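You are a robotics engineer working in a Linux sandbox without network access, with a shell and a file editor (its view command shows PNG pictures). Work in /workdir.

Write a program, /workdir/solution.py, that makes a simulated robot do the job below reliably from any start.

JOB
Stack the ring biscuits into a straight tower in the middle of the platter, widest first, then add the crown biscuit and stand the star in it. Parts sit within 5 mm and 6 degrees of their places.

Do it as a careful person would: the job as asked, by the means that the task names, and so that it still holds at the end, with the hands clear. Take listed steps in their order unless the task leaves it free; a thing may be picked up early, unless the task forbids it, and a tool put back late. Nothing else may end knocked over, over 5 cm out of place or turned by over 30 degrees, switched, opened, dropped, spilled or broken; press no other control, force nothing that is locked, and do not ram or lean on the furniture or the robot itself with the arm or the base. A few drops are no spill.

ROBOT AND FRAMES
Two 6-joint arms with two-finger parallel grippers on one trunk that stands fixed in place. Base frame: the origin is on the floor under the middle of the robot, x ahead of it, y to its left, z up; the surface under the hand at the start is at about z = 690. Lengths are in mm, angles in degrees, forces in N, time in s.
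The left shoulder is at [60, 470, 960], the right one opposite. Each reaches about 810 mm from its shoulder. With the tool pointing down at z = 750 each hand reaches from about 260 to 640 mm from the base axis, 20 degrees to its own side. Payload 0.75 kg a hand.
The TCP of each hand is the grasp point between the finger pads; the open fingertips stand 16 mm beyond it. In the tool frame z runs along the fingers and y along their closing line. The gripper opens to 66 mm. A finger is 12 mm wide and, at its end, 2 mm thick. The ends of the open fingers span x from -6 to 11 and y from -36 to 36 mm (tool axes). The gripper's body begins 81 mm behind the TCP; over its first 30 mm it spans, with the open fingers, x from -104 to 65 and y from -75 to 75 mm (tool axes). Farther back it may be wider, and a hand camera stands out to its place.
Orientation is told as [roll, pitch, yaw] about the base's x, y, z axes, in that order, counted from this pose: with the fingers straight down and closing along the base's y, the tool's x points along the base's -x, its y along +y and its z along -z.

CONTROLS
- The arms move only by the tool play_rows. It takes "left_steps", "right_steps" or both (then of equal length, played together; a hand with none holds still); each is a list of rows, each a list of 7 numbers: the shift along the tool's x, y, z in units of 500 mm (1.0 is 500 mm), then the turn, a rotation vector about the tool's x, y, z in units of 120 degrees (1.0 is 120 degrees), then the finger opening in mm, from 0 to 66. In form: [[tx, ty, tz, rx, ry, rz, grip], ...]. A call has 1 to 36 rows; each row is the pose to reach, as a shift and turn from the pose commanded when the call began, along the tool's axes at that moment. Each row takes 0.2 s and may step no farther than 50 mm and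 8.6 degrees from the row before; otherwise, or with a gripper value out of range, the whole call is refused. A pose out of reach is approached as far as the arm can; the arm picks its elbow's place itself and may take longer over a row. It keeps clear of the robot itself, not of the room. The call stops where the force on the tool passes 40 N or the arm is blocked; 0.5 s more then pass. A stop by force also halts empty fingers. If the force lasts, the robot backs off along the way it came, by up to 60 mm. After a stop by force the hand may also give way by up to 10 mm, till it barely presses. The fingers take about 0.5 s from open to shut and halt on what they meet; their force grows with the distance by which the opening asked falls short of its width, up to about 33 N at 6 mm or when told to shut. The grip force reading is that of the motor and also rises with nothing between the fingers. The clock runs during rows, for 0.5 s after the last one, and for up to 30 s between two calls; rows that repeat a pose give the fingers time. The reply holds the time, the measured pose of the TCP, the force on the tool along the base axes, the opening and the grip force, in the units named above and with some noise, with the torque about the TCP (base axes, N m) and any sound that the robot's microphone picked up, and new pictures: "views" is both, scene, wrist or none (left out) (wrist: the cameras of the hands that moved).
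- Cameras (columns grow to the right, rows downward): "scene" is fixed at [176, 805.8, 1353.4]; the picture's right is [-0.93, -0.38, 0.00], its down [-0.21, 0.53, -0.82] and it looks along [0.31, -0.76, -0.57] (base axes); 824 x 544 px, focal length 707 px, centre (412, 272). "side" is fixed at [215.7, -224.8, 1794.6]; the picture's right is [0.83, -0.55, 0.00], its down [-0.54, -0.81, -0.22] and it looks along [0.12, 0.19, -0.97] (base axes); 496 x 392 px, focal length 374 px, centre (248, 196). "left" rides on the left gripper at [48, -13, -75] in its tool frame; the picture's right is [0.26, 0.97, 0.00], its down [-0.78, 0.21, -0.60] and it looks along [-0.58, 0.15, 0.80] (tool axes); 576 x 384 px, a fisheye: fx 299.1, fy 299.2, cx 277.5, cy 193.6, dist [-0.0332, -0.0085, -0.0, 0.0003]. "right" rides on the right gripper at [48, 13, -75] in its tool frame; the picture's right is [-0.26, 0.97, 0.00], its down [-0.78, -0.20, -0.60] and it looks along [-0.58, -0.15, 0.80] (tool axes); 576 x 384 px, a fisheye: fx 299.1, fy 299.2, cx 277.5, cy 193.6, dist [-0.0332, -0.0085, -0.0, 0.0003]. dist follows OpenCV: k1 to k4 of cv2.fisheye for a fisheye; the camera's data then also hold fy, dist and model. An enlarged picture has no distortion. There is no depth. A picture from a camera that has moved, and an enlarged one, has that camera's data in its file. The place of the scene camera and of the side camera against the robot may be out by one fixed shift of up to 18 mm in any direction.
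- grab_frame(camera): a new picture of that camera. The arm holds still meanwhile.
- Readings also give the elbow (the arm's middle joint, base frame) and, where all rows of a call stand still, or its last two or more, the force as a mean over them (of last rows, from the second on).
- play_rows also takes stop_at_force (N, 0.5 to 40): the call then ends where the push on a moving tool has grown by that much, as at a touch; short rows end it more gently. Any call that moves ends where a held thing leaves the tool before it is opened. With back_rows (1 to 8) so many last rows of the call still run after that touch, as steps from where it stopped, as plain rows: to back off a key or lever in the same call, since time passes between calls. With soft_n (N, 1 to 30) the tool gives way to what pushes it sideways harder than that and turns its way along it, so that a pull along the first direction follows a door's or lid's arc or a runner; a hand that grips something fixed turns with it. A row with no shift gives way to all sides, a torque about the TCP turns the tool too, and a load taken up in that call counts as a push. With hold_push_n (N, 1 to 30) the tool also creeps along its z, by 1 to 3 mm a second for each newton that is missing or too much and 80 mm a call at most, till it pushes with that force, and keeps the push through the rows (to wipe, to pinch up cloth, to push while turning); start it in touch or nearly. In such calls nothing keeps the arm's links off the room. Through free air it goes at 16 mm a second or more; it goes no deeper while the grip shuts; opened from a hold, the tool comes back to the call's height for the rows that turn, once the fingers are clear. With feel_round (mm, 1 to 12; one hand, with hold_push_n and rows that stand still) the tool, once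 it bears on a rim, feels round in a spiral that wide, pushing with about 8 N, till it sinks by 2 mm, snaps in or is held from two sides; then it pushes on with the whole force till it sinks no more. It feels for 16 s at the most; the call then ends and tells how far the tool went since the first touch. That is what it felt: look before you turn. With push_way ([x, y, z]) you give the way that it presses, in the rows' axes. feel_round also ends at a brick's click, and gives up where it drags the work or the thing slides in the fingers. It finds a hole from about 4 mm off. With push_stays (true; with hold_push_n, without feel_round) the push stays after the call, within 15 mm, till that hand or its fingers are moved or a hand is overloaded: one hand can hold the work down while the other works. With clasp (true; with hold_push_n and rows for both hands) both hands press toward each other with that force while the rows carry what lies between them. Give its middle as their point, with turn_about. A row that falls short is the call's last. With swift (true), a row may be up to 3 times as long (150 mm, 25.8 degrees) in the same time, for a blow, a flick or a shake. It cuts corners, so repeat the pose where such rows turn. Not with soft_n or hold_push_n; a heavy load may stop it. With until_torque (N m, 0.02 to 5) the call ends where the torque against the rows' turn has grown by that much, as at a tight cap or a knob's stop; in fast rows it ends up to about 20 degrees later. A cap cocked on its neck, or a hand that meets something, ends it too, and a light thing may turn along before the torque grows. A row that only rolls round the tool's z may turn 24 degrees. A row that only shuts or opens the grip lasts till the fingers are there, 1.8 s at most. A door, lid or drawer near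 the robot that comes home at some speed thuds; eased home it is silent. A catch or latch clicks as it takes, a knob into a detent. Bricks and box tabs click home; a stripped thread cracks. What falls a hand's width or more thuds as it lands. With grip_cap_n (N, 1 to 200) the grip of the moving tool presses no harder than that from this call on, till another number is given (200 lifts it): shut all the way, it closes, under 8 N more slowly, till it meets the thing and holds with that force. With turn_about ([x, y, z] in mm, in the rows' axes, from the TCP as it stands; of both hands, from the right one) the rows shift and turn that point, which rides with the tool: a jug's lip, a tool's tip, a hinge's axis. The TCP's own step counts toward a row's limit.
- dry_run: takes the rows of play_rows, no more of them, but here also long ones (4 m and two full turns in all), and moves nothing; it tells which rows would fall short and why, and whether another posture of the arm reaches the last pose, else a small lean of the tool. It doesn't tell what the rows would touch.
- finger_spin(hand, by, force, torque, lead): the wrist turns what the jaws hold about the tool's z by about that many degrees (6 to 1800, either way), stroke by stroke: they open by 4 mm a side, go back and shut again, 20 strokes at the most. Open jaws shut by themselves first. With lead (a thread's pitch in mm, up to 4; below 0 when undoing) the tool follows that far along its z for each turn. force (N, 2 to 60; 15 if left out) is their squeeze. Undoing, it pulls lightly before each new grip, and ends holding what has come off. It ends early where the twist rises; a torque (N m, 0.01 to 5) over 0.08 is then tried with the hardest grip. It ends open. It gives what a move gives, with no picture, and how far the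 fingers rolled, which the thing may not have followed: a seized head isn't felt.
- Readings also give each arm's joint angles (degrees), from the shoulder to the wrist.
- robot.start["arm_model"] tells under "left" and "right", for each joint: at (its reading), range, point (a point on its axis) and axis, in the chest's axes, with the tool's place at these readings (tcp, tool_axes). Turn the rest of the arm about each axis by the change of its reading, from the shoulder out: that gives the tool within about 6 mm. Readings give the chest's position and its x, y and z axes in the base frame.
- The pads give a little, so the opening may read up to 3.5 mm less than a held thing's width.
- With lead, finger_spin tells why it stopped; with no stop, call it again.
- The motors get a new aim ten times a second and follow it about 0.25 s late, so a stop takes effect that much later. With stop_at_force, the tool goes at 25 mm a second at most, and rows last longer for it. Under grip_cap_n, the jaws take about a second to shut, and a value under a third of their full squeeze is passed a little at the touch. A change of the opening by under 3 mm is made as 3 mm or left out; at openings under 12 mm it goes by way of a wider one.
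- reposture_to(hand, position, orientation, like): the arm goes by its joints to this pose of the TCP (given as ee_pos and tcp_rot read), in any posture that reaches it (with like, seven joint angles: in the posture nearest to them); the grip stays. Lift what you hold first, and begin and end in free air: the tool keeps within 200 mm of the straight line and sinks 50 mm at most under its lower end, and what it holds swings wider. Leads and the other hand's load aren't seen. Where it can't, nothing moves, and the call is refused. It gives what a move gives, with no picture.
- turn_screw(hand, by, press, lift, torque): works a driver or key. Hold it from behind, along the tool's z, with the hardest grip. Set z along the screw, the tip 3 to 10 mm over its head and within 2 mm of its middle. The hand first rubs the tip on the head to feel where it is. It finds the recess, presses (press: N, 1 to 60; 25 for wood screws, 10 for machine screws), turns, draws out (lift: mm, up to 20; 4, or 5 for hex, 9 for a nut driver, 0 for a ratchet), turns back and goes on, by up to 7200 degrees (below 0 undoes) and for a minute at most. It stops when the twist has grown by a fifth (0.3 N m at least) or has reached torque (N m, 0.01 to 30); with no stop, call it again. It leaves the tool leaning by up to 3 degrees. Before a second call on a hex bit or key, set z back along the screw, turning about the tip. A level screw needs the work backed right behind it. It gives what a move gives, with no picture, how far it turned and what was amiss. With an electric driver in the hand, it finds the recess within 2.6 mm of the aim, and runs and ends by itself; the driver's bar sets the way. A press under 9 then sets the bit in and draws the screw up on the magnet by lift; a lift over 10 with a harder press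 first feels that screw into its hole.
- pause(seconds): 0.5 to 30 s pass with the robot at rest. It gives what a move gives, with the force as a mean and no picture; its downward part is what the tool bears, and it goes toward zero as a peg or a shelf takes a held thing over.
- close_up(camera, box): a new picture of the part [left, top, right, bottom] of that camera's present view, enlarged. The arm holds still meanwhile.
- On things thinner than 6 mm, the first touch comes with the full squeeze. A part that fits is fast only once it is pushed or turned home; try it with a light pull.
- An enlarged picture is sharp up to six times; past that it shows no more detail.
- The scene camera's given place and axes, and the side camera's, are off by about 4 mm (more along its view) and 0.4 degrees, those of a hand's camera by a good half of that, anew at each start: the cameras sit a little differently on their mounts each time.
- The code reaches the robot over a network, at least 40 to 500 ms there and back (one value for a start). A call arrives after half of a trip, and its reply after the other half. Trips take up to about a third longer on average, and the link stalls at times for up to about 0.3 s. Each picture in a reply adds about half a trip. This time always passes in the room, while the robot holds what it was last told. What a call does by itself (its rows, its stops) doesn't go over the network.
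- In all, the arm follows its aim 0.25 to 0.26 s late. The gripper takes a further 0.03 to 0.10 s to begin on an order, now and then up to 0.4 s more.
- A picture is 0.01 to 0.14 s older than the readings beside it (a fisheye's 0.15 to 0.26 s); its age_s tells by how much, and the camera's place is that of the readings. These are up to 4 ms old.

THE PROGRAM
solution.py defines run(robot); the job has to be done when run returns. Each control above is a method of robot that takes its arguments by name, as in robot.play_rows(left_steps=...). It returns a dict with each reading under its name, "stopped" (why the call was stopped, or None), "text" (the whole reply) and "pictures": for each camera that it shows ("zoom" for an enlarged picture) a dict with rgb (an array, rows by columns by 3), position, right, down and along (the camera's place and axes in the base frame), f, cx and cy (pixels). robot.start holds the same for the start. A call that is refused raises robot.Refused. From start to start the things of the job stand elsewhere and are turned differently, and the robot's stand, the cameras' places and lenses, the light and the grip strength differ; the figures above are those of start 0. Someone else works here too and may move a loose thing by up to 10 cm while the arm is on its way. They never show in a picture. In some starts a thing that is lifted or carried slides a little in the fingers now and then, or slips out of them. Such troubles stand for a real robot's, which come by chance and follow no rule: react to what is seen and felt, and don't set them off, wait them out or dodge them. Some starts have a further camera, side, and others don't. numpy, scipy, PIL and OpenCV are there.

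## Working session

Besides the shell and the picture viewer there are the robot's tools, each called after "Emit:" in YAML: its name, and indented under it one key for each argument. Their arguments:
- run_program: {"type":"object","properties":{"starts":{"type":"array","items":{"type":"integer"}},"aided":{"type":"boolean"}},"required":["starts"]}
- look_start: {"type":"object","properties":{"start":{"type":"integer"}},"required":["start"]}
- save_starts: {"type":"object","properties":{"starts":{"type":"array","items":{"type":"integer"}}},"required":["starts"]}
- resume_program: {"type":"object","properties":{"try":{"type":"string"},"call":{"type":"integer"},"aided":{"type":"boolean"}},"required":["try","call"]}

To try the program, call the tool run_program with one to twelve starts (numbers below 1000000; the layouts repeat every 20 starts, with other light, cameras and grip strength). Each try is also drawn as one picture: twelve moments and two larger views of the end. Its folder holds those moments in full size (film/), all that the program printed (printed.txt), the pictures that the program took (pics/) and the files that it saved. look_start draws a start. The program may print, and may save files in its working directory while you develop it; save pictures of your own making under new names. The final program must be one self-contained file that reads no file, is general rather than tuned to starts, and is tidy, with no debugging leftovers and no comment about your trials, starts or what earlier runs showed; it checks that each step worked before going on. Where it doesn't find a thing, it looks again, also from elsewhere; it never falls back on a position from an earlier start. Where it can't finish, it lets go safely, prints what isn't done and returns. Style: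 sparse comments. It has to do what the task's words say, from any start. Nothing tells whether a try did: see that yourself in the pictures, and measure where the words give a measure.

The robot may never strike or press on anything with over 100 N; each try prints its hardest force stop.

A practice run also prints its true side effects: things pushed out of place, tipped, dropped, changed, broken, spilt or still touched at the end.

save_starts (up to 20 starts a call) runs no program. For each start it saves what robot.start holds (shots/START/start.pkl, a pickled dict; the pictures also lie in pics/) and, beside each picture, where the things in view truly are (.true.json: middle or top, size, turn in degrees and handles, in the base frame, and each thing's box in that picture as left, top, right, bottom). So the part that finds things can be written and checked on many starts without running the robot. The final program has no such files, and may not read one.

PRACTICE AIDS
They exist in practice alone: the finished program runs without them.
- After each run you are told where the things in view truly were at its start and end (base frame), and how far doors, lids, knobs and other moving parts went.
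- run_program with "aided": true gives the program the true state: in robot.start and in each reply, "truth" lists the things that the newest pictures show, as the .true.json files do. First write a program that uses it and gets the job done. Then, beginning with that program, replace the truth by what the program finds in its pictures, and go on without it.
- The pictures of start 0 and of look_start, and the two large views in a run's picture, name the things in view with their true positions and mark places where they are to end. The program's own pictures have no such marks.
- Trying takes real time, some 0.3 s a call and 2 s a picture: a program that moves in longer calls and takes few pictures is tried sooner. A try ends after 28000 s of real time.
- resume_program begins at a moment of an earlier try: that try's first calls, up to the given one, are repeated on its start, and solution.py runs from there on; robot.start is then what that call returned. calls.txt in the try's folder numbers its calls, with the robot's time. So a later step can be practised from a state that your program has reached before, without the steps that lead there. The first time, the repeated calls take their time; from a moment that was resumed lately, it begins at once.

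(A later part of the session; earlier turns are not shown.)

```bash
    def look(self, arm, explore=True):
        reply = self.robot.grab_frame(camera=arm.name)
        if arm.name + '_ee_pos' in reply:
            arm.read(reply)
        view = View(reply['pictures'][arm.name])
        part = arm.load
        if part:
            self.world.put(part, arm.tool() @ part.grip, 1.5, 1.5, 2.5)
        self.world.observe(view, arm, explore)
        if part:
            part.grip = inv(arm.tool()) @ self.world.pose(part)
        return view

    def aim(self, arm, point, distance, lean=0, aside=0):
        """Bring the hand camera to look at a point, from about the wished distance and direction."""
        bearing = np.arctan2(*(point - arm.shoulder)[1::-1])
        yaws, leans, spans = np.meshgrid(np.arange(-90, 91, 15), np.arange(-20, 41, 10), [1, 1.25, 1.6])
        yaws, leans, spans = yaws.ravel(), leans.ravel(), spans.ravel()
        sight = arm.eye[:3, 3] + distance * spans[:, None] * np.array([-0.36, 0.13 * arm.side, 0.92])
        poses = frame(tool_axes(bearing + yaws * DEG, leans * DEG), point) @ frame(place=-sight)
        cost = self.cost(arm, raised(poses, -15), OPEN) + arm.strain(arm.solve(poses))
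        cost += ((yaws - aside) / 25) ** 2 + ((leans - lean) / 12) ** 2 + 6 * (spans - 1)
        if not np.isfinite(cost.min()):
            return False
        self.use(arm)
        arm.grip = OPEN
        self.travel(arm, poses[cost.argmin()])
        return True

    def calibrate_fingers(self, arm):
        """Find where the hand camera sits against the fingertips that it sees."""
        shots = []
        for opening in (OPEN, 30):
            arm.set_grip(opening)
            view = View(self.robot.close_up(camera=arm.name, box=[160, 60, 400, 280])['pictures']['zoom'])
            mask = cv2.morphologyEx(view.dark.astype(np.uint8), cv2.MORPH_OPEN, np.ones((5, 5)))
            edge = cv2.distanceTransform(1 - mask, cv2.DIST_L2, 5) - cv2.distanceTransform(mask, cv2.DIST_L2, 5)
            line = np.vstack([np.linspace(a, b, 10) for a, b in zip(FINGER_OUTLINE, FINGER_OUTLINE[1:])])
            shots.append((view, cv2.GaussianBlur(edge, (0, 0), 1), fingers(line, arm.opening)))
        arm.grip = OPEN

        def misfit(shift):
            gaps = []
            for view, edge, line in shots:
                spots = view.project(frame(place=shift) @ arm.mount, line)
                gaps.append(map_coordinates(edge, spots.T[::-1], order=1, mode='nearest'))
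            return np.concatenate(gaps)

        fits = [least_squares(misfit, [x, 0, 0], loss='soft_l1', diff_step=None) for x in (-3, 4, -10)]
        best = min(fits, key=lambda fit: fit.cost)
        if np.median(np.abs(best.fun)) > 1.5:
            return False
        arm.eye = frame(place=best.x) @ arm.mount
        return True

    def find_platter(self, view, camera, least):
        plan = Plan(view, camera, BOARD + 10)
        return plan.peaks(plan.platter_score(view), 1, least)

    def chart(self, view, arm):
        """Note the extent of the board and the place of the star."""
        camera = arm.camera()
        self.board = np.maximum(self.board, Plan(view, camera, BOARD).layer(view.blue))
        solid = cv2.morphologyEx((self.board > 0.5).astype(np.uint8), cv2.MORPH_OPEN, np.ones((9, 9)))
        cells = Plan.GRID[solid > 0]
        if len(cells):
            self.far_edge, self.middle = cells[:, 0].max(), (cells[:, 1].min() + cells[:, 1].max()) / 2
        plan = Plan(view, camera, BOARD + 50)
        for _, place in plan.peaks(plan.band(plan.layer(view.red), 0, 12), 1, 0.3):
            if place[0] < self.far_edge:
                self.star_place = place

    def survey(self):
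        sightings = [found for picture in self.robot.start['pictures'].values()
                     for found in self.find_platter(View(picture), camera_pose(picture), 0.1)]
        point = np.r_[max(sightings, key=lambda s: s[0])[1] if sightings else (480, 0), BOARD]
        for arm in self.arms:
            arm.anchor()
        for arm in self.arms:
            for distance, lean, aside in ((330, 0, 0), (270, 20, 40), (250, 10, -40)):
                if not self.aim(arm, point, distance, lean, aside):
                    continue
                if not self.platter.known:
                    view = View(self.robot.grab_frame(camera=arm.name)['pictures'][arm.name])
                    for _, place in self.find_platter(view, arm.camera(), 0.25):
                        self.world.put(self.platter, frame(place=[*place, BOARD + 6]), 30, 0.05, 0.05)
                view = self.look(arm, explore=distance < 260)
                if self.platter.known:
                    point = self.world.pose(self.platter)[:3, 3]
            self.chart(view, arm)
            calibrated = False
            for ahead, aside in ((-130, 150), (-60, 330), (70, 330)):
                if self.aim(arm, point + [ahead, aside * arm.side, 0], 300):
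                    self.chart(self.look(arm), arm)
                    calibrated = calibrated or self.calibrate_fingers(arm)
        self.world.pin(np.r_[self.platter.slot[:2], self.arms[0].slot[0]])

    # Planning

    def stands(self, arm, part, pose, opening=None):
        """For each grasp of a part at a pose: the least cost and the spin that gives it."""
        grasps = part.grasps()
        spins = np.arange(-180, 180, 10) * DEG
        cost = np.array([self.cost(arm, pose @ spin(spins) @ tool, wide, part)
                         + 0.3 * arm.strain(arm.solve(raised(pose @ spin(spins) @ tool, 40)))
                         for tool, wide, _ in grasps])
        return cost.min(1) + [g[2] / 2 for g in grasps], spins[cost.argmin(1)]

    def plan(self, part, start, goal, arms=None):
        """The cheapest way to take a part from one pose to another with one grasp."""
        best = (np.inf,)
        for arm in arms or self.arms:
            if max(norm(p[:2, 3] - arm.shoulder[:2]) for p in (start, goal)) > REACH + 190:
                continue
            (take, take_spin), (leave, leave_spin) = self.stands(arm, part, start), self.stands(arm, part, goal)
            n = np.argmin(take + leave)
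            if take[n] + leave[n] < best[0]:
                tool, opening, _ = part.grasps()[n]
                best = take[n] + leave[n], arm, tool, opening, take_spin[n], goal @ spin(leave_spin[n])
        return best

    def seat(self, part):
        below = self.biscuits[:self.biscuits.index(part)]
        height = BOARD + 12 + sum(2 * p.half for p in below) + part.half
        return frame(place=[*self.world.pose(self.platter)[:2, 3], height])

    # Handling

    def pick(self, arm, part, tool, opening, angle):
        def grasp():
            return self.world.pose(part) @ spin(angle) @ tool

        planned = grasp()
        self.use(arm)
        arm.grip = OPEN
        self.travel(arm, raised(planned, 60))
        for height in (16, 13):
            self.world.loosen(part, 2)
            view = self.look(arm)
            if not part.known or norm(grasp()[:3, 3] - planned[:3, 3]) > 12:
                raise Trouble(f'{part.name} has moved')
            arm.grip = opening
            arm.glide(raised(grasp(), height), 12)
        arm.settle(raised(grasp(), 13))
        arm.glide(grasp(), 4)
        if arm.miss(grasp()) > 4 or arm.settle(grasp()) > 2:
            raise Trouble(f'the fingers did not get round {part.name}')
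        arm.set_grip(0)
        if arm.opening < 5:
            raise Trouble(f'missed {part.name}')
        arm.load, part.hand, part.stacked = part, arm, False
        part.grip = inv(arm.tool()) @ self.world.pose(part) @ spin(angle)
        arm.glide(raised(arm.tool(), 35))
        self.look(arm)

    def place(self, arm, part, goal):
        def over(height):
            return raised(goal, height) @ inv(part.grip)

        self.travel(arm, over(30))
        self.look(arm)
        arm.glide(over(7))
        self.look(arm)
        arm.glide(over(4))
        arm.settle(over(3.5))
        trim = arm.trim.copy()
        arm.glide(over(0), 2)
        arm.trim = trim
        pose = arm.tool() @ part.grip
        arm.set_grip(min(OPEN, arm.opening + 11))
        arm.load = part.hand = None
        self.world.put(part, frame(goal[:3, :3], [*pose[:2, 3], goal[2, 3]]), 2, 0.3, 0.4)
        arm.glide(raised(arm.tool(), 35), 6)

    def run(self):
        self.survey()
        for part in self.biscuits:
            way = self.plan(part, self.world.pose(part), self.seat(part))
            _, arm, tool, opening, angle, goal = way
            self.pick(arm, part, tool, opening, angle)
            self.place(arm, part, goal)
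            part.stacked = True
            self.aim(arm, (goal[:3, 3] + self.world.pose(self.platter)[:3, 3]) / 2, 240, 10)
            self.look(arm)


def run(robot):
    Job(robot).run()
EOF
sed -i 's/^from scipy.optimize import least_squares/from scipy.ndimage import map_coordinates\nfrom scipy.optimize import least_squares/' dev/main.py
cat > dev/t1.py <<'EOF'
from main import *
import pickle,time
np.set_printoptions(precision=2,suppress=True,linewidth=200)
L=pickle.load(open('../runs/004_start0/log.pkl','rb'))
class R: start=L['start']
J=Job(R);W=J.world
for a in J.arms:
    E=[]
    for e in L['log']:
        if e['h']==a.name:
            q=np.array(e['r'][a.name+'_joint angles'])[a.JOINTS]*DEG*a.sign;a.read(e['r']);E.append(difference(a.forward(q),a.reading))
    print(a.links,a.crank/DEG,np.mean(E,0)*[1,1,1,57,57,57],np.std(E,0)*[1,1,1,57,57,57],np.abs(a.backward(a.forward(a.q))-a.q).max())
print([ (k,J.find_platter(View(p),camera_pose(p),.1)) for k,p in R.start['pictures'].items()])
W.put(J.platter,frame(place=[509,-10,708]),1,.05,.05)
for a in J.arms:
    n=0
    for e in L['log']:
        if e['h']==a.name and e['tag']=='A':
            a.read(e['r']);t=time.time();v=View(e['r']['pictures'][a.name]);c0=a.camera();W.observe(v,a,n>2);n+=1
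            if n<10:print(a.name,'%.2f'%(time.time()-t),difference(c0,a.camera())*[1,1,1,57,57,57],sum(p.known for p in W.parts))
for p in W.parts:print(p.name,p.known,W.x[p.slot]*[1,1,1,57,57,57])
EOF
cd dev; python3 t1.py
```

```text
[305.87 299.95 199.75] 11.228637630971988 [-0.04  0.06  0.15 -0.03 -0.02  0.04] [0.24 0.27 0.31 0.04 0.05 0.06] 4.440892098500626e-16
[305.83 300.06 199.76] 11.226081262033741 [-0.07  0.09  0.28  0.02 -0.03 -0.04] [0.26 0.26 0.32 0.05 0.05 0.05] 4.440892098500626e-16
[('scene', [(0.9971737861633301, array([530., -34.]))]), ('right', [(0.5708251595497131, array([504., -34.]))]), ('left', [(0.30170905590057373, array([514., -20.]))]), ('side', [(0.4059543311595917, array([508.,   0.]))])]
left 0.03 [ 2.04  9.13  1.51 -0.78  2.77  2.67] 1
left 0.03 [-0.12 -0.89 -0.17 -0.33  0.39  0.03] 1
left 0.03 [ 0.29  0.42  0.32  0.23  0.29 -0.52] 1
left 0.67 [-0.68 -1.33  1.17  0.4  -0.44 -0.44] 3
left 0.57 [-1.06 -0.34 -0.65  0.28  0.1   0.15] 7
left 0.49 [ 0.14 -0.27  0.19 -0.14  0.09 -0.05] 8
left 0.44 [-0.14  0.7   0.17  0.01 -0.09  0.05] 8
left 0.57 [-0.05  0.09 -0.36 -0.02  0.01  0.  ] 9
left 0.34 [-0.51 -0.08  0.43 -0.02  0.05 -0.07] 9
right 0.06 [-6.17  6.51 -2.34 -1.25 -2.28  4.43] 12
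right 0.06 [-1.6  -2.46 -3.53  0.36 -0.34  0.21] 12
right 0.05 [-0.16  0.86 -0.43 -0.01 -0.19  0.02] 12
right 0.25 [ 0.54 -1.37 -0.36  0.05  0.2   0.21] 12
right 0.24 [-0.2   0.01  0.03 -0.04  0.02 -0.13] 12
right 0.27 [-0.13 -0.14 -0.3  -0.02 -0.09  0.05] 12
right 0.23 [ 0.44  0.98  1.34 -0.07 -0.06 -0.08] 12
right 0.23 [-0.03 -0.83 -0.66  0.09  0.02 -0.01] 12
right 0.24 [-0.37 -0.69  0.09 -0.01  0.05  0.02] 12
platter True [508.99  -9.88 708.19  -0.01   0.1    0.  ]
ring 1 True [557.16 180.55 707.98   0.15  -0.04  -0.01]
ring 2 True [ 415.48 -210.49  708.03   -0.23    0.18    0.01]
ring 3 True [ 575.04 -199.31  707.96   -0.08   -0.07   -0.01]
ring 4 True [420.88 324.23 708.48   0.27   0.01   0.01]
ring 5 True [ 571.03 -343.84  708.3    -0.04   -0.09   -0.  ]
ring 6 True [595.59 357.96 708.27   0.2   -0.05  -0.  ]
ring 7 True [407.24 184.22 708.18   0.19  -0.09   0.  ]
ring 8 True [354.45 -47.39 708.5   -0.02   0.03   0.  ]
ring 9 True [358.38  69.01 708.2   -0.02   0.21   0.  ]
ring 10 False [361.94 -45.81 708.23  -0.82   0.48  -0.74]
ring 11 True [321.86 258.34 708.44  -0.01   0.02  -0.  ]
crown True [ 325.41 -136.2   710.7     0.08    0.08   -0.  ]
```

```bash
cd /workdir; ls; ls dev runs; wc dev/main.py
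```

```text
dev
pics
runs
shots
solution.py
start0
dev:
a.png
a1.py
base.py
cal1.pkl
cal1.py
cal2.py
cal3.py
cal4.pkl
cal4.py
cal5.py
cal6.py
col.py
fr.py
kin.py
m0.png
m1.png
m2.png
m3.png
main.py
shape.npy
show1.py
t1.py
tip.py
vis0.py
w0.png
w1.png

runs:
002_start7
003_start7
004_start0
004_start12
005_start1
  887  5259 44066 dev/main.py
```

```bash
cd /workdir; sed -n 1,420p dev/main.py
```

```text
"""Stack the ring biscuits on the platter, add the crown and stand the star in it.

Outlines seen by the hand cameras feed one Kalman filter that holds the poses of the parts and
the errors of both arms. Grasps and moves are planned in that corrected frame (mm, radians).
"""
import cv2
import numpy as np
from scipy.ndimage import map_coordinates
from scipy.optimize import least_squares
from scipy.spatial.transform import Rotation

DEG = np.pi / 180
BOARD = 702.0
STAND_EDGE, STAND_TOP = 186.0, 850.0
REACH = 592.0
OPEN = 66.0
SQUEEZE = 12.0
DOUGH, PALE, RED = range(3)

FINGER_OUTLINE = np.array([[8.35, 11.9, -4], [4.95, 1.5, 16], [4.95, 0.12, 16],
                           [-4.95, 0.12, 16], [-11.55, 1.7, -4]])
FINGER = np.array([[5, 0, 16], [-5, 0, 16], [5, 2, 16], [-5, 2, 16], [7, 7, 6], [-8, 7, 6], [7, 0, 6],
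                   [-8, 0, 6], [10, 12, -10], [-14, 12, -10], [22, 18, -35], [-22, 18, -35]], float)
BODY = np.array([[x, y, z] for xs, ys, zs in (
    ((-18, 18), (-75, -38, 0, 38, 75), (-81, -105)), ((35, 63), (-26, 0, 26), (-66, -100)),
    ((-115, -70), (-25, 25), (-98, -150)), ((-30, 45), (-35, 35), (-130, -170, -220)))
    for x in xs for y in ys for z in zs], float)


class Trouble(Exception):
    """A step did not work; the job looks again and retries."""


def turn(vector):
    return Rotation.from_rotvec(vector).as_matrix()


def euler(order, *angles):
    angles = np.stack(np.broadcast_arrays(*angles), -1)
    flat = Rotation.from_euler(order, angles.reshape(-1, len(order))).as_matrix()
    return flat.reshape(angles.shape[:-1] + (3, 3))


def frame(rotation=np.eye(3), place=(0, 0, 0)):
    place = np.asarray(place, float)
    pose = np.zeros(np.broadcast_shapes(rotation.shape[:-2], place.shape[:-1]) + (4, 4))
    pose[..., :3, :3], pose[..., :3, 3], pose[..., 3, 3] = rotation, place, 1
    return pose


def spin(angle):
    return frame(euler('Z', angle))


def nudge(six):
    return frame(turn(six[..., 3:]), six[..., :3])


def raised(pose, height):
    pose = pose.copy()
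    pose[..., 2, 3] += height
    return pose


def apply(pose, points):
    return points @ np.swapaxes(pose[..., :3, :3], -1, -2) + pose[..., None, :3, 3]


def difference(a, b):
    """Shift and rotation vector, in base axes, that lead from pose a to pose b."""
    rotation = b[..., :3, :3] @ np.swapaxes(a[..., :3, :3], -1, -2)
    return np.concatenate([b[..., :3, 3] - a[..., :3, 3], Rotation.from_matrix(rotation).as_rotvec()], -1)


def tool_axes(yaw, lean):
    """Fingers down and closing sideways, their tips leaning towards the yaw direction."""
    return euler('ZY', yaw, np.pi - np.asarray(lean))


def circle(radius, height, count=36):
    angle = np.arange(count) * 2 * np.pi / count
    return np.c_[radius * np.cos(angle), radius * np.sin(angle), np.full(count, height)]


def fingers(shape, opening):
    one = shape + [0, opening / 2, 0]
    return np.vstack([one, one * [1, -1, 1]])


def rounded_box(a, b, radius):
    a, b = a + radius, b + radius
    return np.hypot(np.maximum(a, 0), np.maximum(b, 0)) + np.minimum(np.maximum(a, b), 0) - radius


inv = np.linalg.inv
norm = np.linalg.norm


def warmth(colour):
    return (colour[..., 0] - colour[..., 2]) / (colour[..., 0] + colour[..., 2] + 20)


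def camera_pose(picture):
    axes = np.c_[picture['right'], picture['down'], picture['along']]
    return frame(Rotation.from_matrix(axes).as_matrix(), picture['position'])


class View:
    """One picture: its colour classes and the outline points between them, as rays."""

    def __init__(self, picture):
        self.focal = np.array([picture['f'], picture.get('fy', picture['f'])])
        self.centre = np.array([picture['cx'], picture['cy']])
        self.dist = picture.get('dist')
        self.image = image = cv2.GaussianBlur(picture['rgb'].astype(np.float32), (0, 0), 0.7)
        red, green, blue = np.moveaxis(image, 2, 0)
        warm, light = warmth(image), image.mean(2)
        self.blue = (warm < -0.13) & (blue > 50)
        self.level = np.median(light[self.blue]) if self.blue.sum() > 2000 else 125.0
        self.dough = (warm > 0.2) & (green - blue > 0.25 * (red - blue))
        self.red = (warm > 0.2) & (green - blue < 0.2 * (red - blue))
        self.pale = (np.abs(warm) < 0.11) & (light > 1.15 * self.level)
        self.dark = (image.max(2) < 0.62 * self.level) & (np.abs(warm) < 0.15)

        found = []
        spot, normal, inner, outer = self.trace(self.dough)
        backed = (warmth(outer) < -0.12) | (warmth(outer) < 0.14) & (outer.mean(1) > 0.8 * self.level)
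        keep = (warmth(inner) > 0.28) & backed
        found.append((spot[keep], normal[keep], DOUGH))
        spot, normal, inner, outer = self.trace(self.blue)
        keep = (warmth(inner) < -0.16) & (np.abs(warmth(outer)) < 0.1) & (outer.mean(1) > 0.8 * self.level)
        found.append((spot[keep], -normal[keep], PALE))
        self.spot = np.vstack([f[0] for f in found])
        self.kind = np.concatenate([np.full(len(f[0]), f[2]) for f in found])
        self.ray = self.rays(self.spot)
        across = self.rays(self.spot + np.vstack([f[1] for f in found])) - self.ray
        self.pixel = norm(across, axis=1)
        self.outward = across / self.pixel[:, None]

    def trace(self, mask, tone=warmth):
        """Sub-pixel points on the border of a mask, their normals and the colours on both sides."""
        mask = mask.astype(np.uint8)
        lines = [c[:, 0] for c in cv2.findContours(mask, cv2.RETR_LIST, cv2.CHAIN_APPROX_NONE)[0] if len(c) > 20]
        spot = np.vstack(lines + [np.zeros((1, 2), int)])[::2]
        spot = spot[(spot > 5).all(1) & (spot < np.array(mask.shape[::-1]) - 6).all(1)][:30000]
        if not len(spot):
            return np.zeros((0, 2)), np.zeros((0, 2)), np.zeros((0, 3)), np.zeros((0, 3))
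        soft = cv2.GaussianBlur(mask.astype(np.float32), (0, 0), 1.6)
        normal = -np.dstack([cv2.Sobel(soft, -1, 1, 0), cv2.Sobel(soft, -1, 0, 1)])[spot[:, 1], spot[:, 0]]
        normal /= norm(normal, axis=1)[:, None] + 1e-9
        steps = np.arange(-3, 4.6, 0.5)
        line = (spot[:, None] + normal[:, None] * steps[:, None]).astype(np.float32)
        colour = cv2.remap(self.image, line[..., 0], line[..., 1], cv2.INTER_LINEAR)
        inner, outer = colour[:, :3].mean(1), colour[:, -3:].mean(1)
        side = (tone(colour) - tone((inner + outer) / 2)[:, None]) * np.sign(tone(inner) - tone(outer))[:, None]
        first = np.maximum(np.argmax(side < 0, 1), 1)
        before, after = side[np.arange(len(spot)), [first - 1, first]]
        clean = (before >= 0) & (after < 0) & (np.diff(side < 0).sum(1) == 1) & normal.any(1)
        spot = spot + normal * (steps[first - 1] + 0.5 * before / (before - after + 1e-9))[:, None]
        return spot[clean], normal[clean], inner[clean], outer[clean]

    def bend(self, angle):
        if self.dist is None:
            return np.tan(angle)
        return angle * (1 + np.polyval([*self.dist[::-1], 0], angle ** 2))

    def rays(self, spots):
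        flat = (spots - self.centre) / self.focal
        radius = norm(flat, axis=1) + 1e-9
        angle = np.arctan(radius)
        if self.dist is not None:
            for _ in range(10):
                angle += radius - self.bend(angle)
        return np.c_[flat * (np.sin(angle) / radius)[:, None], np.cos(angle)]

    def project(self, camera, points):
        local = apply(inv(camera), points)
        radius = norm(local[:, :2], axis=1) + 1e-9
        angle = np.minimum(np.arctan2(radius, local[:, 2]), 1.4)
        return self.centre + self.focal * local[:, :2] * (self.bend(angle) / radius)[:, None]

    def sample(self, mask, camera, points):
        column, row = np.round(self.project(camera, points)).astype(int).T
        inside = (column >= 0) & (row >= 0) & (column < mask.shape[1]) & (row < mask.shape[0])
        return mask[row * inside, column * inside] & inside


class Plan:
    """A view seen from straight above, on a level plane, in cells of 2 mm."""
    CELL = 2.0
    GRID = np.stack(np.meshgrid(np.arange(100, 850, CELL), np.arange(-700, 700, CELL), indexing='ij'), -1)

    def __init__(self, view, camera, height):
        self.points = np.c_[self.GRID.reshape(-1, 2), np.full(self.GRID.size // 2, height)]
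        steep = norm(self.points[:, :2] - camera[:2, 3], axis=1) < 2.2 * (camera[2, 3] - height)
        self.spots = view.project(camera, self.points).astype(np.float32)
        self.spots[~steep] = -1

    def layer(self, mask):
        spots = self.spots.reshape(self.GRID.shape)
        return cv2.remap(mask.astype(np.float32), spots, None, cv2.INTER_LINEAR)

    def band(self, layer, inner, outer):
        """Mean of a layer over a circular band round each cell."""
        axis = np.arange(-int(outer / self.CELL), int(outer / self.CELL) + 1) * self.CELL
        radius = np.hypot(*np.meshgrid(axis, axis))
        kernel = ((radius >= inner) & (radius <= outer)).astype(np.float32)
        return cv2.filter2D(layer, -1, kernel / kernel.sum(), borderType=cv2.BORDER_CONSTANT)

    def peaks(self, score, count, least):
        score, found = score.copy(), []
        for _ in range(count):
            cell = np.unravel_index(score.argmax(), score.shape)
            if score[cell] > least:
                found.append((float(score[cell]), self.GRID[cell]))
            cv2.circle(score, (int(cell[1]), int(cell[0])), 8, -9, -1)
        return found

    def platter_score(self, view):
        return self.band(self.layer(view.pale), 62, 76) * self.band(self.layer(view.blue), 96, 110)


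class Part:
    """A round part: a ring with a rounded wall or, with no hole, a disc."""

    def __init__(self, name, kind, hole, radius, height, top_round, foot_round):
        self.name, self.kind, self.hole, self.radius, self.half = name, kind, hole, radius, height / 2
        self.top_round, self.foot_round = top_round, foot_round
        self.size = np.hypot(radius, self.half)
        self.probes = circle(radius - 7.5, self.half - 4)
        self.hull = np.vstack([circle(radius, z, 16) for z in (-self.half, self.half)])
        self.slot = self.axes = None
        self.known = self.stacked = False
        self.hand = self.grip = None

    def distance(self, points):
        out, z = np.hypot(points[..., 0], points[..., 1]), points[..., 2]
        wall = np.maximum(out - self.radius, self.hole - out) if self.hole else out - self.radius
        upper = z > min(0, self.half - self.top_round)
        return rounded_box(wall, np.where(upper, z, -z) - self.half, np.where(upper, self.top_round, self.foot_round))

    def graze(self, origin, rays):
        """For each ray: its least distance from the surface, how far out that is, and the normal there."""
        depth = -rays @ origin
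        for steps in (np.arange(-self.size, self.size, 3.0), np.linspace(-2.4, 2.4, 9)):
            trial = np.maximum(depth[:, None] + steps, 20)
            gaps = self.distance(origin + trial[..., None] * rays[:, None])
            depth = trial[np.arange(len(rays)), gaps.argmin(1)]
        near = (origin + depth[:, None] * rays)[:, None]
        normal = self.distance(near + 0.4 * np.eye(3)) - self.distance(near - 0.4 * np.eye(3))
        normal -= rays * (normal * rays).sum(1)[:, None]
        return gaps.min(1), depth, normal / (norm(normal, axis=1)[:, None] + 1e-9)

    def grasps(self):
        """Tool poses in the part's frame, each with the opening to come in with and a cost."""
        found = []
        for lean in np.arange(-25, 36, 5) * DEG:
            axes, slope = tool_axes(0, lean), abs(np.sin(lean))
            ahead, level = 4.5 * np.sin(lean), 2.5 + 5 * slope - self.half
            if 2 * self.radius < OPEN - 10:
                holds = [(0, min(OPEN, 2 * self.radius + 14))]
            else:
                inner = np.sqrt(self.hole ** 2 - (6.5 + 5 * slope) ** 2)
                play = min(7, 0.28 * self.hole)
                holds = [(s * (inner + self.radius) / 2, self.radius - inner + 2 * play) for s in (1, -1)]
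            for aside, opening in holds:
                pose = frame(axes, np.array([ahead, aside, level]) - 16 * axes[:, 2])
                found.append((pose, opening, ((lean / DEG - 8) / 20) ** 2))
        return found


class Arm:
    """Kinematics of one arm, and moves that allow for the sag and the friction of its joints."""
    SPREAD = np.r_[np.full(6, 2.5 * DEG), np.full(3, 0.3 * DEG), 7, 7, 7, 0.3 * DEG, 0.3 * DEG, 1e-4,
                   np.full(3, 3.5), np.full(3, 0.3 * DEG), np.full(3, 0.5), np.full(3, 0.15 * DEG)]
    OFFSET, FLEX, BASE, MOUNT, JITTER = slice(0, 6), slice(6, 9), slice(9, 15), slice(15, 21), slice(21, 27)
    JOINTS = [0, 1, 3, 4, 5, 6]
    SLACK = np.array([0.025, 0.025, 0.03, 0.08, 0.06, 0.15]) * DEG

    def __init__(self, robot, name):
        self.robot, self.name = robot, name
        self.side = 1 if name == 'left' else -1
        self.sign = np.array([-self.side, 1, 1, -self.side, 1, -self.side])
        model = robot.start['arm_model'][name]
        shoulder, elbow, wrist = np.array(model['point'])[[1, 3, 5]]
        self.shoulder = shoulder + robot.start['chest position']
        self.links = norm([elbow - shoulder, wrist - elbow, model['tcp'] - wrist], axis=1)
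        self.crank = np.arccos((elbow - shoulder)[2] / self.links[0]) * np.sign((elbow - shoulder)[0])
        self.crank -= model['at'][1] * DEG
        self.limits = np.array(model['range'])[self.JOINTS].T * DEG
        self.errors = self.slot = self.command = None
        self.way, self.trim = np.ones(6), np.zeros((2, 6))
        self.grip, self.load = OPEN, None
        self.read(robot.start)
        self.mount = inv(self.reading) @ camera_pose(robot.start['pictures'][name])
        self.eye = self.mount.copy()

    def read(self, reply):
        axes = Rotation.from_euler('xyz', reply[self.name + '_tcp_rot'], degrees=True).as_matrix()
        self.reading = frame(axes @ tool_axes(0, 0), reply[self.name + '_ee_pos'])
        self.opening = reply[self.name + '_opening']
        q = np.array(reply[self.name + '_joint angles'])[self.JOINTS] * DEG * self.sign
        weight = np.r_[np.full(3, 1 / 0.12), np.full(3, 1 / (0.05 * DEG))]
        pose = self.forward(q)
        slope = difference(pose, self.forward(q + 1e-5 * np.eye(6))).T / 1e-5 * weight[:, None]
        miss = difference(pose, self.reading) * weight
        self.q = q + np.linalg.solve(slope.T @ slope + np.eye(6) / (0.04 * DEG) ** 2, slope.T @ miss)

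    def points(self, q):
        """Elbow, wrist and tool axes."""
        q = np.moveaxis(q, -1, 0)
        elbow = self.shoulder + self.links[0] * euler('ZY', q[0], q[1] + self.crank)[..., 2]
        forearm = euler('ZY', q[0], q[1] + q[2])
        return elbow, elbow + self.links[1] * forearm[..., 2], forearm @ euler('ZYZ', *q[3:])

    def forward(self, q):
        _, wrist, axes = self.points(q)
        return frame(axes, wrist + self.links[2] * axes[..., 2])

    def backward(self, pose):
        upper, lower, hand = self.links
        x, y, z = np.moveaxis(pose[..., :3, 3] - hand * pose[..., :3, 2] - self.shoulder, -1, 0)
        bend = np.arccos(np.clip((x * x + y * y + z * z - upper ** 2 - lower ** 2) / (2 * upper * lower), -1, 0.975))
        rise = np.arctan2(np.hypot(x, y), z) - np.arctan2(lower * np.sin(bend), upper + lower * np.cos(bend))
        yaw = np.arctan2(y, x)
        w = np.swapaxes(euler('ZY', yaw, rise + bend), -1, -2) @ pose[..., :3, :3]
        return np.stack([yaw, rise - self.crank, bend + self.crank, np.arctan2(w[..., 1, 2], w[..., 0, 2]),
                         np.arccos(np.clip(w[..., 2, 2], -1, 1)), np.arctan2(w[..., 2, 1], -w[..., 2, 0])], -1)

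    def weight(self, q):
        """Gravity load on each joint, in rough units."""
        elbow, wrist, axes = self.points(q)
        ahead = np.stack([np.cos(q[..., 0]), np.sin(q[..., 0]), 0 * q[..., 0]], -1)
        upper, lower, hand = [(v * ahead).sum(-1) / 300 for v in
                              (elbow - self.shoulder, wrist - elbow, self.links[2] * axes[..., 2])]
        none = 0 * upper
        return np.stack([none, 1.4 * upper + lower + 0.2 * hand, lower + 0.2 * hand, none, hand, none], -1)

    def bias(self, q, errors):
        flex = np.zeros(errors.shape[:-1] + (6,))
        flex[..., [1, 2, 4]] = errors[..., self.FLEX]
        return errors[..., self.OFFSET] + flex * self.weight(q)

    def ends(self, errors):
        base = frame(place=self.shoulder) @ nudge(errors[..., self.BASE]) @ frame(place=-self.shoulder)
        return base, self.mount @ nudge(errors[..., self.MOUNT]) @ nudge(errors[..., self.JITTER])

    def camera(self, q=None, errors=None):
        q, errors = self.q if q is None else q, self.errors if errors is None else errors
        base, mount = self.ends(errors)
        return base @ self.forward(q + self.bias(q, errors)) @ mount

    def tool(self, q=None):
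        """The true pose of the fingers."""
        return self.camera(q) @ inv(self.eye)

    def solve(self, pose):
        base, mount = self.ends(self.errors)
        q = self.backward(inv(base) @ pose @ self.eye @ inv(mount))
        return q - self.bias(q - self.errors[self.OFFSET], self.errors)

    def strain(self, q):
        """Cost of postures; infinite beyond reach and near the joints' limits."""
        span = norm(self.points(q + self.errors[self.OFFSET])[1] - self.shoulder, axis=-1)
        within = ((q > self.limits[0] + 6 * DEG) & (q < self.limits[1] - 6 * DEG)).all(-1)
        cost = (np.maximum(span - 560, 0) / 30) ** 2 + (q[..., 5] / 2) ** 2 + (q[..., 3] / 1.5) ** 2
        return np.where(within & (span < REACH) & (q[..., 4] > 15 * DEG), cost, np.inf)

    def anchor(self):
        """Give an absolute command, so that later relative rows start from a known pose."""
        pose = self.forward(self.q - 0.62 * DEG * self.weight(self.q))
        angles = Rotation.from_matrix(pose[:3, :3] @ tool_axes(0, 0)).as_euler('xyz', degrees=True)
        self.command = pose
        try:
            self.read(self.robot.reposture_to(hand=self.name, position=pose[:3, 3].tolist(),
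                                              orientation=angles.tolist()))
        except self.robot.Refused:
            return False
        return True

    def send(self, poses, **options):
        even, last = [], self.command
        for pose in poses:
            step = difference(last, pose)
            count = int(max(norm(step[:3]) / 48, norm(step[3:]) / (8.2 * DEG))) + 1
            even += [frame(turn(step[3:] * s) @ last[:3, :3], last[:3, 3] + step[:3] * s)
                     for s in np.arange(1, count + 1) / count]
            last = pose
        for first in range(0, len(even), 36):
            batch = np.array(even[first:first + 36])
            steps = difference(np.eye(4), inv(self.command) @ batch) / np.repeat([500, 120 * DEG], 3)
            rows = np.c_[steps, np.full(len(steps), self.grip)].tolist()
            reply = self.robot.play_rows(**{self.name + '_steps': rows}, **options)
            self.command = batch[-1]
            self.read(reply)
            if reply['stopped']:
                self.command = self.forward(self.q - 0.62 * DEG * self.weight(self.q))
                raise Trouble(f"the {self.name} arm stopped: {reply['stopped']}")
        return reply

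    def follow(self, path, learn=0.3):
        """Play joint angles, each led by the friction it has to overcome."""
        weight = self.weight(path)
        band = np.array([0.22, 0.26, 0.42, 0.15, 0.12, 0.2]) + weight * [0, 0.2, 0, 0, 0, 0]
        last, asked, aims = self.q, np.zeros(6, bool), []
        for q, load, width in zip(path, weight, band):
            moves = np.abs(q - last) > self.SLACK
            self.way = np.where(moves, np.sign(q - last), self.way)
            last, asked = np.where(moves, q, last), asked | moves
            edge = (self.way > 0).astype(int), np.arange(6)
            aims.append(q - 0.62 * DEG * load + self.way * (width * DEG + self.trim[edge]))
        before = self.q
        self.send(self.forward(np.array(aims + aims[-1:])))
        short = (path[-1] - self.q) * self.way
        stuck = (np.abs(self.q - before) < self.SLACK) & (short > self.SLACK)
        self.trim[edge] += asked * learn * (np.clip(short, -0.4 * DEG, 0.4 * DEG) + stuck * 0.06 * DEG)
        self.trim = np.clip(self.trim, -0.4 * DEG, 0.6 * DEG)

    def glide(self, pose, pace=8.0):
        """A straight move of the true tool that slows towards its end."""
```

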